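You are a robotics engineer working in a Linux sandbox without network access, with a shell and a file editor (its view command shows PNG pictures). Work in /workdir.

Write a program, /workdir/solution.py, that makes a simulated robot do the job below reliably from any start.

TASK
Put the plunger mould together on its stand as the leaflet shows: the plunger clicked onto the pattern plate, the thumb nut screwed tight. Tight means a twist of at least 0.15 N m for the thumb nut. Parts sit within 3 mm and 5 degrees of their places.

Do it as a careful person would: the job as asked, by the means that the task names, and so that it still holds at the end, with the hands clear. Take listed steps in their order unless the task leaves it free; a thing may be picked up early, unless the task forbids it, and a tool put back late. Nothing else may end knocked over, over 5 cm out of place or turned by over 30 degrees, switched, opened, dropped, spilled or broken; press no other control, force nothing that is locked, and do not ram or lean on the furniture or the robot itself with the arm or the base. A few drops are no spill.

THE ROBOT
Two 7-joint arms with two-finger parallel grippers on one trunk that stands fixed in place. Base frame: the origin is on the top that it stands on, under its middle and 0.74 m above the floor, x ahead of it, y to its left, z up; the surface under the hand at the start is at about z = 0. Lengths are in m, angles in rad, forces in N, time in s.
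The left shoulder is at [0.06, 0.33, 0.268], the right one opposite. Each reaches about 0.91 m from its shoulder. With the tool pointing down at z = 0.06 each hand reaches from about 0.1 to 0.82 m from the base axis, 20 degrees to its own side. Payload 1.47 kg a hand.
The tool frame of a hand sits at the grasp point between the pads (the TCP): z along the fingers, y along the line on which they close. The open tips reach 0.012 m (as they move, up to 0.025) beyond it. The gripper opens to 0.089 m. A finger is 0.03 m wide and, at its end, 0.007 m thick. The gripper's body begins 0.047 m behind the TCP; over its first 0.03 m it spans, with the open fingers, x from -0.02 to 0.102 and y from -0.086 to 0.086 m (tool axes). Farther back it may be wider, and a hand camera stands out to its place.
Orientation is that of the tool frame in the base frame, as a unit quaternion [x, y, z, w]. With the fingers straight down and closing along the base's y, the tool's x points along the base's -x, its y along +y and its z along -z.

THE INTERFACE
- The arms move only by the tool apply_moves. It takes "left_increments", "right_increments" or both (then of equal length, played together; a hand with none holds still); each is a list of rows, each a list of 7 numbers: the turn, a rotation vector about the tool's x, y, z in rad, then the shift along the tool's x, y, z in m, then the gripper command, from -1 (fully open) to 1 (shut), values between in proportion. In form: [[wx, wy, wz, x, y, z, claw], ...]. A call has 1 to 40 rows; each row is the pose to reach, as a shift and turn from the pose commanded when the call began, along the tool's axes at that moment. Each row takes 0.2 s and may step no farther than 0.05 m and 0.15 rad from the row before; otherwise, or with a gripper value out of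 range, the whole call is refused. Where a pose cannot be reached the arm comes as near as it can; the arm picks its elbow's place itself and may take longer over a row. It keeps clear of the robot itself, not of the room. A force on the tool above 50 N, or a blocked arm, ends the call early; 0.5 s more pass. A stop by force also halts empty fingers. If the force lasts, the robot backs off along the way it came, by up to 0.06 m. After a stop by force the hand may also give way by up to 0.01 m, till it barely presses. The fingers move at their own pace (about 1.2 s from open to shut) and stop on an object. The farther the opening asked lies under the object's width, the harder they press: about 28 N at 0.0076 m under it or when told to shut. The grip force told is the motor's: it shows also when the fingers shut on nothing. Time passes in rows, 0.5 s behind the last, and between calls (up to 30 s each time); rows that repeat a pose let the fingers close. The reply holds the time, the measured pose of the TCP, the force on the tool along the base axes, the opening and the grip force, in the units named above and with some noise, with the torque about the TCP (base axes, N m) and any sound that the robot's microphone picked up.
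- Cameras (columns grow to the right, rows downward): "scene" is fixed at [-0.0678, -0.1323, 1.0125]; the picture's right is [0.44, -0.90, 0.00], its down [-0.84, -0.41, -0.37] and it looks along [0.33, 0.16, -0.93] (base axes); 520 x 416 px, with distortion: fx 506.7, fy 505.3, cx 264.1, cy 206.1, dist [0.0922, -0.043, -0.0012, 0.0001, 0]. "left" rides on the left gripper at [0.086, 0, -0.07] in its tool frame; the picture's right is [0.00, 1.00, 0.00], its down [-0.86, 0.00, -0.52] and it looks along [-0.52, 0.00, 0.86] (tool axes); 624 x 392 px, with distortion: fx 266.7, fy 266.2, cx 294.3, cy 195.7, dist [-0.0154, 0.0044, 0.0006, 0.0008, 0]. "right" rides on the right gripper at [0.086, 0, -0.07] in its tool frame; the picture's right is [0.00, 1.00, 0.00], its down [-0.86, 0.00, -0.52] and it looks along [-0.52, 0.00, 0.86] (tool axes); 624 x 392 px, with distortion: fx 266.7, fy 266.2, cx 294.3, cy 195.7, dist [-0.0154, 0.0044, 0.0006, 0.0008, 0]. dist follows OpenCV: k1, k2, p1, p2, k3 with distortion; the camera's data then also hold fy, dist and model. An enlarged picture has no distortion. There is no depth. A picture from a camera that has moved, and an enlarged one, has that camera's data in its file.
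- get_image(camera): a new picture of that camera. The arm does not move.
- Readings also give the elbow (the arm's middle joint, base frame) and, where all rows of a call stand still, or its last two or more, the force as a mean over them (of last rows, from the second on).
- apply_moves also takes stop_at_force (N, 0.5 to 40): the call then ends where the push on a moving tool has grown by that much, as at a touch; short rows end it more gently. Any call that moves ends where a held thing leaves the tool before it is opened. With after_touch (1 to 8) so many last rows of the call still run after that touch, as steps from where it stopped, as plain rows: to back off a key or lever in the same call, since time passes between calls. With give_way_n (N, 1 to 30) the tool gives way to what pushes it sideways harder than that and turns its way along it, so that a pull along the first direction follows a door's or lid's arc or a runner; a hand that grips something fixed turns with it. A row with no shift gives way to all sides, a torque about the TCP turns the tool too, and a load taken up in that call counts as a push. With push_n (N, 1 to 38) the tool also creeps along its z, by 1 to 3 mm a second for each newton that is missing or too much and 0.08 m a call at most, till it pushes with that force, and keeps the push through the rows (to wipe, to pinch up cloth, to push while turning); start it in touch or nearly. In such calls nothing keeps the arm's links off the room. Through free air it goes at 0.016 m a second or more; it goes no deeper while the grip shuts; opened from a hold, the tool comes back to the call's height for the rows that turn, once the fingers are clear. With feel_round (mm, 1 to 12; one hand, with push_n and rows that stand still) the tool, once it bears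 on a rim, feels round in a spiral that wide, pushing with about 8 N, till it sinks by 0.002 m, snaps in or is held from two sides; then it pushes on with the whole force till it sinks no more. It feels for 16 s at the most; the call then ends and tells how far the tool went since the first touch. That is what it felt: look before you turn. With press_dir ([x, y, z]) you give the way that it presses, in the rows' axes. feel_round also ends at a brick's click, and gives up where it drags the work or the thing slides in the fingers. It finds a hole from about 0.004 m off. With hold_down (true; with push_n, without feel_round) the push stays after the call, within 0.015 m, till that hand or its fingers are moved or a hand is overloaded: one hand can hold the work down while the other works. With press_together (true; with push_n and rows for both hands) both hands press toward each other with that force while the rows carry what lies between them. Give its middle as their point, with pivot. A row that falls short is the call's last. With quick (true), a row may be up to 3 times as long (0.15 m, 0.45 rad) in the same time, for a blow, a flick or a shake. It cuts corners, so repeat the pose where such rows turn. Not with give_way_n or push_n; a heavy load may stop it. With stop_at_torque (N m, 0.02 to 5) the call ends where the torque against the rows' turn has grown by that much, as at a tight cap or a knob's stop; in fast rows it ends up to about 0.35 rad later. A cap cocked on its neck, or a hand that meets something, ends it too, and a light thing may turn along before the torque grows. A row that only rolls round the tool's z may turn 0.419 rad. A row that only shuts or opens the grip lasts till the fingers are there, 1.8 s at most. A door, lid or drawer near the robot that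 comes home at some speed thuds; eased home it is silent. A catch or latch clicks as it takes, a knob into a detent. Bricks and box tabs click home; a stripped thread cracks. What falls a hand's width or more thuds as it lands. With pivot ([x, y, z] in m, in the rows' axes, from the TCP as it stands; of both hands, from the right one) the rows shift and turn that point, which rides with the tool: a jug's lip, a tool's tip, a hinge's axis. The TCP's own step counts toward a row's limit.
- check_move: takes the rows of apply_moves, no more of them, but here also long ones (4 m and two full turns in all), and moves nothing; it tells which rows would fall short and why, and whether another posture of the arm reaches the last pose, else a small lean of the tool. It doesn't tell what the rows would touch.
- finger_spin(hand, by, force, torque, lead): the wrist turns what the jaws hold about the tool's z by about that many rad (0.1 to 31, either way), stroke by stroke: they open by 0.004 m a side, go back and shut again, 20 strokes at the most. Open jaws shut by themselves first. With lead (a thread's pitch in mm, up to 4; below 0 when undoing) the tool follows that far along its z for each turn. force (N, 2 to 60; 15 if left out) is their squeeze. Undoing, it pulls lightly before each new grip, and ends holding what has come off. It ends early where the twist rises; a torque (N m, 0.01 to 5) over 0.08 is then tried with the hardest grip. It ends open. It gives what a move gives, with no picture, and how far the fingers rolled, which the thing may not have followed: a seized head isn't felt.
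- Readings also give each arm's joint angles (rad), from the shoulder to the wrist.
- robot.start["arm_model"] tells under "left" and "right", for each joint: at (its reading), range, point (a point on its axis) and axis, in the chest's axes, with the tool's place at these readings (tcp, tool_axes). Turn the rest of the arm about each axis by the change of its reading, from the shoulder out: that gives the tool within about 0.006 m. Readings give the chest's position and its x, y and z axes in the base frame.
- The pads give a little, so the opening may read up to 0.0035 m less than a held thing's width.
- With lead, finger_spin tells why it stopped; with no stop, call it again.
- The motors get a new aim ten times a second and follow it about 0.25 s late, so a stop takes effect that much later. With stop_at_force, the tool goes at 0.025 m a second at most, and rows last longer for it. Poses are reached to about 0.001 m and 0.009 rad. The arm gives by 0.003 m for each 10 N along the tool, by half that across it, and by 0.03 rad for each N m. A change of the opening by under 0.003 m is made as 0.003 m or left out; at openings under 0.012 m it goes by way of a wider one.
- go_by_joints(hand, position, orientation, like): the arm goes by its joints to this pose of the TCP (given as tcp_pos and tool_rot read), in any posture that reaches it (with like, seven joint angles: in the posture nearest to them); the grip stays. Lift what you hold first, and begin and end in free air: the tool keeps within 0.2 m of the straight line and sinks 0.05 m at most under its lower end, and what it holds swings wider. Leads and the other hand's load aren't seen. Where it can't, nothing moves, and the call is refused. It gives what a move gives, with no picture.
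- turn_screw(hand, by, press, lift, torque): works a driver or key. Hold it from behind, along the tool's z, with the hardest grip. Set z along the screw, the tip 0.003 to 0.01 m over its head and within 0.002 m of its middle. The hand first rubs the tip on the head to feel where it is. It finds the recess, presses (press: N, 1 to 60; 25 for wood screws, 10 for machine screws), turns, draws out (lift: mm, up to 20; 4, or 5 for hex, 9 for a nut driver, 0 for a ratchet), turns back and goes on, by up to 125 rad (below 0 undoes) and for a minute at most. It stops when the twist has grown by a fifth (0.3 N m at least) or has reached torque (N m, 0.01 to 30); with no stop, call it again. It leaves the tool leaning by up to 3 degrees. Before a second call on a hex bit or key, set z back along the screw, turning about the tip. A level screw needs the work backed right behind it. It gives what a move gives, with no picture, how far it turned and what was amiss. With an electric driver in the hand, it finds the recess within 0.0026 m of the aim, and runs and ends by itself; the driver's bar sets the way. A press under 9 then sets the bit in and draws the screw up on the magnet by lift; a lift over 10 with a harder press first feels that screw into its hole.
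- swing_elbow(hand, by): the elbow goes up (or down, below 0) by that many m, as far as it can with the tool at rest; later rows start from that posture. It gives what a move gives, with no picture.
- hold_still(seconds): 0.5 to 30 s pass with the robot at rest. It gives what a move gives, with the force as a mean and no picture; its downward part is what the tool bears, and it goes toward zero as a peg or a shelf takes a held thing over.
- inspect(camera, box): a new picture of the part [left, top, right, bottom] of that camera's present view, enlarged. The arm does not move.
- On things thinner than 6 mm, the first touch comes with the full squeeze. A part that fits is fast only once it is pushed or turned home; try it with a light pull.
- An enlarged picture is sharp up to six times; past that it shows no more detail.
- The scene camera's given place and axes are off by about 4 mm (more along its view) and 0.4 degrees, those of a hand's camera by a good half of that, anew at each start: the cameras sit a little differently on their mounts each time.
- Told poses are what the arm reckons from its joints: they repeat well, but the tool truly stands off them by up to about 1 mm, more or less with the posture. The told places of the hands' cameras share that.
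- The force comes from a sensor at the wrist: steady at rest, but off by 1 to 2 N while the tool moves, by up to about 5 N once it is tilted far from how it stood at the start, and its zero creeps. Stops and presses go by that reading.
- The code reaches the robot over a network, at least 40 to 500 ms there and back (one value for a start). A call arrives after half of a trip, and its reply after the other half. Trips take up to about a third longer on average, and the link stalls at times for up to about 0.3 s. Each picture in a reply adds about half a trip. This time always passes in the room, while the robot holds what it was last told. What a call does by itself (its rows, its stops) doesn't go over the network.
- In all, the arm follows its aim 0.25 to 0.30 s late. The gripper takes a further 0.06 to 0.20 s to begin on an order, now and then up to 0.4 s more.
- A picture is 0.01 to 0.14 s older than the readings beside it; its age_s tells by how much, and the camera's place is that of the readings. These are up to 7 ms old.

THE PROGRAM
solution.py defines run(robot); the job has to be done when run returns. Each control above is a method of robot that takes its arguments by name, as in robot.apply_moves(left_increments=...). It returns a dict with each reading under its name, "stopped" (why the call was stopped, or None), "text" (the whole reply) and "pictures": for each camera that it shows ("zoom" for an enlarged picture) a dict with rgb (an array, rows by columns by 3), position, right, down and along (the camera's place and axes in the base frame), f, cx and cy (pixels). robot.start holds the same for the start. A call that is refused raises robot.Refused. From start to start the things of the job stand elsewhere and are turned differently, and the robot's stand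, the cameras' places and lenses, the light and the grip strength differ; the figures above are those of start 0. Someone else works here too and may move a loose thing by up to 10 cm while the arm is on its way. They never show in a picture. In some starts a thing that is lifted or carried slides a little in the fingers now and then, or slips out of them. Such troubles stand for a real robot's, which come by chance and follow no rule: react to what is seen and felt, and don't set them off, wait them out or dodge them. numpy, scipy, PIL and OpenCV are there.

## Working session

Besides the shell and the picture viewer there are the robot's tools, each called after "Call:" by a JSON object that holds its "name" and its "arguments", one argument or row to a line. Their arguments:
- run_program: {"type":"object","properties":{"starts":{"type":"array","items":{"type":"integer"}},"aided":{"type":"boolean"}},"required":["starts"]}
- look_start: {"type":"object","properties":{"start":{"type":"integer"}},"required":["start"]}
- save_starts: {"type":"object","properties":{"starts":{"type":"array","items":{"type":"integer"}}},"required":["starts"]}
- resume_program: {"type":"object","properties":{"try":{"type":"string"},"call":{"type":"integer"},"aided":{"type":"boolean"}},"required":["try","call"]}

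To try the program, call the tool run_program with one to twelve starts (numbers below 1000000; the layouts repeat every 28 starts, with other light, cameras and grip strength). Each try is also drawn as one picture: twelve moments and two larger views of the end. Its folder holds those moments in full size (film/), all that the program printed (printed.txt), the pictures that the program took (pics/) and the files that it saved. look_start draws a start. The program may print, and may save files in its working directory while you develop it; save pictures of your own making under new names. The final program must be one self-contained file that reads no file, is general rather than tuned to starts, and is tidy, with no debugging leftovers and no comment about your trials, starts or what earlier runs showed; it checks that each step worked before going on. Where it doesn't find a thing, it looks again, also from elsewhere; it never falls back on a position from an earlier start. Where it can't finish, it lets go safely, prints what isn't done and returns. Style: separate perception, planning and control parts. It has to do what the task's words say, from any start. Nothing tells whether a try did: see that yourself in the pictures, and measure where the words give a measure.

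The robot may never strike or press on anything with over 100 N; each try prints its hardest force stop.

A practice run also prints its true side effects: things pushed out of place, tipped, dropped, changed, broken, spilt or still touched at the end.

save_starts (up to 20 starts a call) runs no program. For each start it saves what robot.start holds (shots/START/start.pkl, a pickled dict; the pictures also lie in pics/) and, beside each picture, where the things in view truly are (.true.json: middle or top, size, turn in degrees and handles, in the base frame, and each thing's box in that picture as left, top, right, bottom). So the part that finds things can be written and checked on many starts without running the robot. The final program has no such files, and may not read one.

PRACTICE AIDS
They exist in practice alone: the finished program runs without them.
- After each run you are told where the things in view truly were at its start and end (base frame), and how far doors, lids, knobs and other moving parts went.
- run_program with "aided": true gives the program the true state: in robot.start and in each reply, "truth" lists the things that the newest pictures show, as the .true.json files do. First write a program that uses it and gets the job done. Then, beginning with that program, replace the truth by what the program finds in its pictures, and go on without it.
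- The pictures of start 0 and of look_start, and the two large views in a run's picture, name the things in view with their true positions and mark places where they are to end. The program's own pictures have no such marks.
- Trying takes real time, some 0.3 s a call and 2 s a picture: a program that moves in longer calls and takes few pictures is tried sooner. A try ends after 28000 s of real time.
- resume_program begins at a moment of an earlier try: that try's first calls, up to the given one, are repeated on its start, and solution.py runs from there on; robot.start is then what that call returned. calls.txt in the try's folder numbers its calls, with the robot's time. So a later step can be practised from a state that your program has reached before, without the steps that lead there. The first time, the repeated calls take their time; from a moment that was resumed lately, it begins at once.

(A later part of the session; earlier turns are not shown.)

View /workdir/v/a.png

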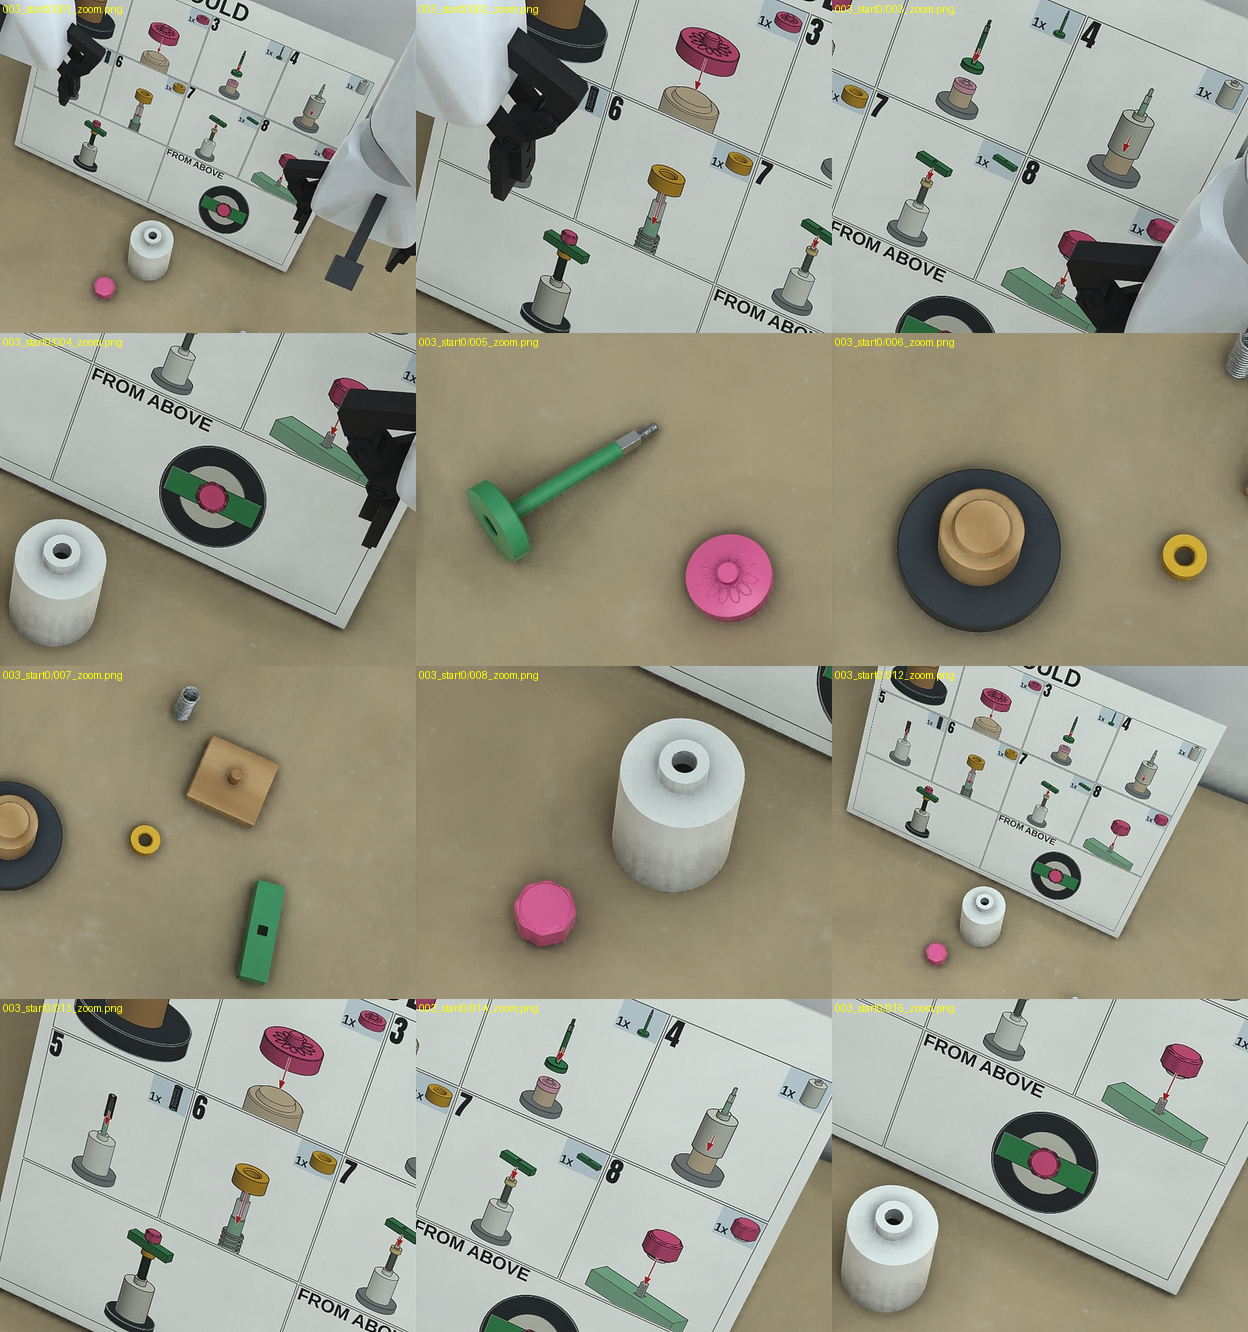

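View /workdir/v/b.png

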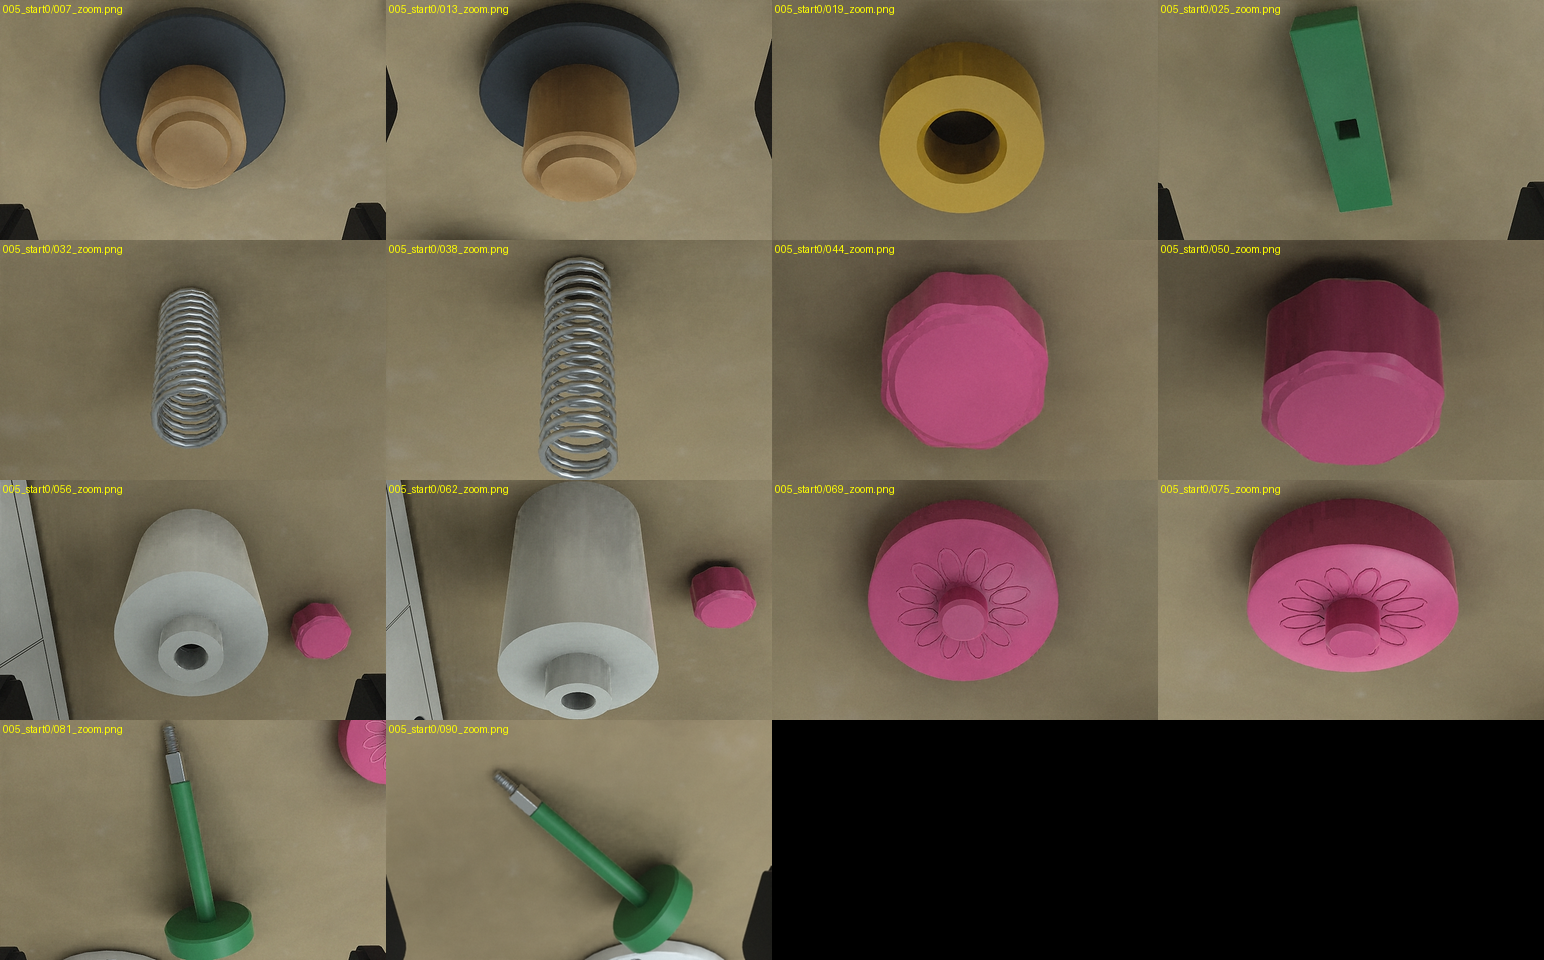

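```bash
cd /workdir && cut -c1-420 runs/010_start0/printed.txt | tail -40; echo ------; cut -c1-520 runs/011_start0/printed.txt | tail -50
```

```text
[186.8] right jgo: p=[ 0.4    -0.4503  0.3001] F=[0.  0.1 0. ] T=[-0.02  0.    0.01] gap=0.0449 gf=0.0
[193.3] left jgo: p=[ 0.3002 -0.0997  0.2999] F=[ 0.7  0.  -0.1] T=[0.01 0.08 0.01] gap=0.0889 gf=0.1
[ 1.077  0.211  0.035  1.714 -0.007  1.215 -0.279]
[ 1.396  0.567 -0.127  1.201  0.068  1.375  1.452]
[202.8] left grip: p=[ 0.2207 -0.2774  0.2501] F=[ 0.1 -0.3  0.1] T=[0.05 0.03 0.  ] gap=0.0449 gf=0.0
[206.8] left grip: p=[ 0.2213 -0.2772  0.0267] F=[ 0.  -0.3  0. ] T=[0.04 0.01 0.  ] gap=0.0218 gf=27.7
[217.9] left handle: p=[ 0.2038 -0.0599  0.1706] F=[ 0.2 -0.2  0.1] T=[0.06 0.02 0.  ] gap=0.0218 gf=28.4 stopped in row 10 (left hand): the force on the tool changed by as much as was asked; the commanded pose now lies on the row's line, as far along as the tool got
0.1436
[219.3] left grip: p=[ 0.2038 -0.0599  0.1706] F=[ 0.  -0.1  0. ] T=[ 0.02 -0.01  0.01] gap=0.0452 gf=0.1
   TRUE cross handle [0.204, -0.06, 0.151] 136.0 0
   TRUE plunger [0.204, -0.059, 0.115] -44.0 0
[229.4] left grip: p=[0.3693 0.0404 0.0289] F=[-0.2 -0.3  0.1] T=[ 0.04 -0.02  0.01] gap=0.0269 gf=27.7
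[ 1.251 -0.155 -0.035  2.276 -0.003  1.023  0.452]
   TRUE cross handle [0.204, -0.06, 0.151] 136.0 0
   TRUE plunger [0.204, -0.059, 0.115] -44.0 0
   TRUE thumb nut [0.204, -0.059, 0.187] 131.0 1
------
   TRUE plunger [0.203, -0.06, 0.115] -58.0 0
   TRUE thumb nut [0.203, -0.06, 0.171] -139.0 0
[319.9] left grip: p=[ 0.2027 -0.06    0.1827] F=[-0.1 -0.3  0. ] T=[ 0.03 -0.01  0.01] gap=0.0363 gf=0.1
[323.2] left turn -3.996427197451985 {}: p=[ 0.2043 -0.0599  0.18  ] F=[-0.1 -0.1 21.1] T=[ 0.1  -0.11 -0.01] gap=0.0433 gf=6.5
    [ 0.51  -0.168  0.689  2.33   0.124  0.934  2.344]
[326.5] left grip: p=[ 0.2047 -0.0598  0.1829] F=[ 1.8 -0.3 24.5] T=[ 0.15  0.07 -0.01] gap=0.0269 gf=27.6
[328.2] left push: p=[ 0.2049 -0.0597  0.1828] F=[ 0.8 -1.  24.5] T=[0.18 0.1  0.  ] gap=0.0269 gf=27.6
[333.5] left turn 4.0 {'push_n': 25, 'stop_at_torque': 0.25}: p=[ 0.2029 -0.0595  0.1828] F=[-2.5 -0.4 26.3] T=[0.48 0.35 0.14] gap=0.0269 gf=26.9
    [ 0.82  -0.141  0.389  2.323  0.068  0.944 -1.604]
   TRUE mould stand [0.205, -0.061, 0.026] -71.0 0
   TRUE plunger [0.203, -0.06, 0.115] -63.0 0
   TRUE thumb nut [0.203, -0.06, 0.171] -163.0 0
[335.7] left grip: p=[ 0.203  -0.0594  0.1828] F=[-0.2 -0.5 -0.1] T=[ 0.08 -0.03  0.01] gap=0.0355 gf=0.1
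[339.1] left turn -4.000732540010459 {}: p=[ 0.2041 -0.0594  0.1818] F=[-0.7  0.8 24.8] T=[ 0.23 -0.15 -0.04] gap=0.0331 gf=3.9
    [ 0.485 -0.178  0.712  2.33   0.138  0.937  2.339]
[341.7] left grip: p=[ 0.2051 -0.0597  0.1829] F=[ 0.8  0.9 27.7] T=[ 0.37  0.09 -0.05] gap=0.0269 gf=27.2
[343.5] left push: p=[ 0.2048 -0.0595  0.1829] F=[ 1.7  0.  25.1] T=[ 0.27  0.05 -0.02] gap=0.0269 gf=27.7
[349.1] left turn 4.0 {'push_n': 25, 'stop_at_torque': 0.25}: p=[ 0.2028 -0.0598  0.183 ] F=[-1.5 -0.7 24.5] T=[0.35 0.27 0.11] gap=0.0269 gf=27.3
    [ 0.803 -0.145  0.405  2.325  0.073  0.942 -1.602]
   TRUE mould stand [0.205, -0.061, 0.026] -71.0 0
   TRUE plunger [0.203, -0.061, 0.115] -69.0 1
   TRUE thumb nut [0.203, -0.06, 0.171] 174.0 1
[351.3] left grip: p=[ 0.2028 -0.0597  0.183 ] F=[-0.1 -0.4  0.3] T=[ 0.05 -0.01  0.01] gap=0.0355 gf=0.1
[354.7] left turn -3.9964264389107456 {}: p=[ 0.2041 -0.0596  0.1818] F=[-1.1  1.  25.8] T=[ 0.2  -0.13 -0.03] gap=0.0347 gf=4.3
    [ 0.468 -0.185  0.73   2.334  0.147  0.932  2.323]
[357.4] left grip: p=[ 0.2041 -0.0593  0.1827] F=[ 0.1 -0.7 25.4] T=[ 0.29  0.18 -0.02] gap=0.0265 gf=26.6
[359.2] left push: p=[ 0.2042 -0.0594  0.1827] F=[-0.3 -0.6 24.2] T=[0.29 0.14 0.  ] gap=0.0265 gf=27.8
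[364.8] left turn 4.0 {'push_n': 25, 'stop_at_torque': 0.25}: p=[ 0.2027 -0.0597  0.1828] F=[-1.9 -0.7 26.1] T=[0.48 0.31 0.1 ] gap=0.0265 gf=27.3
    [ 0.794 -0.145  0.414  2.325  0.077  0.944 -1.611]
   TRUE mould stand [0.205, -0.061, 0.026] -71.0 0
   TRUE plunger [0.203, -0.06, 0.115] -72.0 0
   TRUE thumb nut [0.203, -0.06, 0.171] 154.0 1
[367.0] left grip: p=[ 0.2027 -0.0596  0.1828] F=[-0.2 -0.6  0. ] T=[ 0.09 -0.03  0.02] gap=0.0363 gf=0.0
[370.4] left turn -4.00073329544947 {}: p=[ 0.2042 -0.0599  0.1828] F=[-0.1 -0.6 24.3] T=[ 0.16  0.14 -0.02] gap=0.0289 gf=0.0
    [ 0.452 -0.188  0.744  2.33   0.152  0.937  2.321]
[373.9] left grip: p=[ 0.2046 -0.0596  0.1827] F=[ 0.7 -1.1 27.3] T=[0.3  0.21 0.  ] gap=0.0269 gf=27.3
[375.7] left push: p=[ 0.2045 -0.0595  0.1827] F=[ 1.  -1.3 25.4] T=[0.24 0.17 0.01] gap=0.0269 gf=27.1
[381.4] left turn 4.0 {'push_n': 25, 'stop_at_torque': 0.25}: p=[ 0.2025 -0.059   0.1829] F=[-1.7 -0.9 24.5] T=[0.43 0.29 0.1 ] gap=0.0269 gf=27.2
    [ 0.789 -0.15   0.419  2.33   0.077  0.939 -1.609]
   TRUE mould stand [0.205, -0.061, 0.026] -71.0 0
   TRUE plunger [0.203, -0.06, 0.115] -75.0 1
   TRUE thumb nut [0.203, -0.059, 0.171] 133.0 1
[383.8] left grip: p=[ 0.2027 -0.0589  0.183 ] F=[ 0.  -0.5  0. ] T=[0.08 0.   0.01] gap=0.0355 gf=0.1
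[387.1] left turn -3.9987567031236093 {}: p=[ 0.2041 -0.0591  0.182 ] F=[-0.5  0.4 25.8] T=[ 0.3  -0.08 -0.02] gap=0.0343 gf=5.0
    [ 0.443 -0.194  0.752  2.337  0.155  0.932  2.316]
[389.7] left grip: p=[ 0.2042 -0.0591  0.1827] F=[ 1.3  0.8 26.4] T=[ 0.42  0.2  -0.01] gap=0.0269 gf=27.4
[391.9] left grip: p=[ 0.2042 -0.0591  0.1828] F=[-0.2 -0.6 -0.1] T=[ 0.1  -0.03  0.  ] gap=0.0495 gf=0.1
   TRUE mould stand [0.205, -0.061, 0.026] -71.0 0
   TRUE plunger [0.205, -0.06, 0.115] 132.0 0
   TRUE thumb nut [0.205, -0.06, 0.171] -20.0 0
```

```bash
cd /workdir && sed -n '/^def run/,$p' runs/011_start0/solution.py; sed -n '/^def run/,$p' runs/008_start0/solution.py; tail -45 runs/011_start0/calls.txt | cut -c1-200
```

```text
def run(robot):
    L,R=H(robot,'left'),H(robot,'right'); a=L; a.claw=1.
    S=np.array([.204,-.0595,0]); R0=a.R.copy()
    def turn(by,step=.3,**kw):
        n=int(np.ceil(abs(by)/step)); rows=[[0,0,by*i/n,0,0,0,a.claw] for i in range(1,n+1)]
        r=robot.apply_moves(left_increments=rows,**kw); a.upd(r); a.p,a.R=a.mp.copy(),a.mR.copy(); a.say(f'turn {by} {kw}',r); print('   ',a.q)
    turn(-2.0)
    a.go(S+[0,0,.19],step=.002,stop_at_force=2,tag='touch'); tell(robot,'plunger','nut')
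    for f in (5,10,15,20,25,25,25,25,25,25):
        a.go(a.p,hold=4,push_n=f,tag='push')
        turn(4.0,push_n=f,stop_at_torque=.25); tell(robot,'plunger','nut','stand')
        a.grip(.036); 
        yaw=Rot.from_matrix(R0.T@a.R).as_rotvec()[2]%(2*np.pi); yaw=(yaw+2.5)%(2*np.pi)-2.5
        turn(-2-yaw,step=.41); a.go([S[0],S[1],a.p[2]]); a.grip(0)
    a.grip(.05); a.go(a.p+[0,0,.04]); zoom(robot,'left',S+[0,0,.15],.04); tell(robot,'plunger','nut','stand')
def run(robot):
    L,R=H(robot,'left'),H(robot,'right'); a=R; Y=down(np.pi)
    S=np.array([.204,-.0595,0]); 
    def tilted(az,t):
        h=np.array([np.cos(az),np.sin(az),0]); z=-h*np.sin(t)+[0,0,-np.cos(t)]; x=h*np.cos(t)+[0,0,-np.sin(t)]; return np.c_[x,np.cross(z,x),z]
    def guarded(p,f=3,tag=''): a.go(p,step=.004,stop_at_force=f,tag=tag)
    c=np.array([.435,.006,.047]); G=tilted(np.radians(-90),np.radians(35)); p=c-G[:,2]*.010
    a.go([.3,-.06,.25]); a.go(p+[0,0,.16],G); a.grip(.08); a.go(p); a.grip(0); d=a.mp-[.435,.006,0]
    a.go(p+[0,0,.2]); G2=tilted(np.radians(-20),np.radians(35)); d=G2@G.T@d; a.go(S+d+[0,0,.2],G2); print(a.q)
    a.go(S+d+[0,0,.176]); robot.get_image(camera='right');
    a.go(S+d+[0,0,.120],step=.01,stop_at_force=3,tag='barrel a'); robot.get_image(camera='right');
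    guarded(S+d+[0,0,.05],tag='barrel b'); print(a.p-d)
    guarded(S+d+[0,0,.005],tag='barrel c'); print(a.p-d)
    robot.get_image(camera='right'); tell(robot,'barrel','plunger','plate','stand')
    a.grip(.08); a.go(a.p-G2[:,2]*.08); a.go(a.p+[0,0,.12]); tell(robot,'barrel','plunger','plate','stand')
    for n,c,zg,w,zb in (('spring',[.371,-.149],.053,.04,.088),('collar',[.251,-.164],.027,.045,.133)):
        a.go([*c,.25],Y); a.grip(w); a.go([*c,zg]); a.grip(0); a.go([*c,.25]); zoom(robot,'right',a.p+[0,0,-.03],.04)
        a.go(S+[0,0,.25]); a.go(S+[0,0,.176+zg]); robot.get_image(camera='right'); guarded(S+[0,0,zb+zg-.005],tag=n); print(a.p[2]-zg)
        a.grip(w); a.go(S+[0,0,.25]); tell(robot,n,'plunger')
    a.go(S+[0,0,.21]); zoom(robot,'right',S+[0,0,.15],.025)
177 302.3 s get_image
178 304.1 s apply_moves
179 307.5 s apply_moves
180 308.5 s apply_moves
181 310.4 s apply_moves
182 312.2 s apply_moves
183 317.8 s apply_moves
184 318.1 s get_image
185 319.9 s apply_moves
186 323.2 s apply_moves
187 324.8 s apply_moves
188 326.5 s apply_moves
189 328.2 s apply_moves
190 333.5 s apply_moves
191 333.7 s get_image
192 335.7 s apply_moves
193 339.1 s apply_moves
194 340.1 s apply_moves
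195 341.7 s apply_moves
196 343.5 s apply_moves
197 349.1 s apply_moves
198 349.4 s get_image
199 351.3 s apply_moves
200 354.7 s apply_moves
201 355.8 s apply_moves
202 357.4 s apply_moves
203 359.2 s apply_moves
204 364.8 s apply_moves
205 365.1 s get_image
206 367.0 s apply_moves
207 370.4 s apply_moves
208 372.2 s apply_moves
209 373.9 s apply_moves
210 375.7 s apply_moves
211 381.4 s apply_moves
212 381.7 s get_image
213 383.8 s apply_moves
214 387.1 s apply_moves
215 388.1 s apply_moves
216 389.7 s apply_moves
217 391.9 s apply_moves
218 393.1 s apply_moves
219 393.4 s get_image
220 393.9 s inspect
221 394.3 s get_image
```

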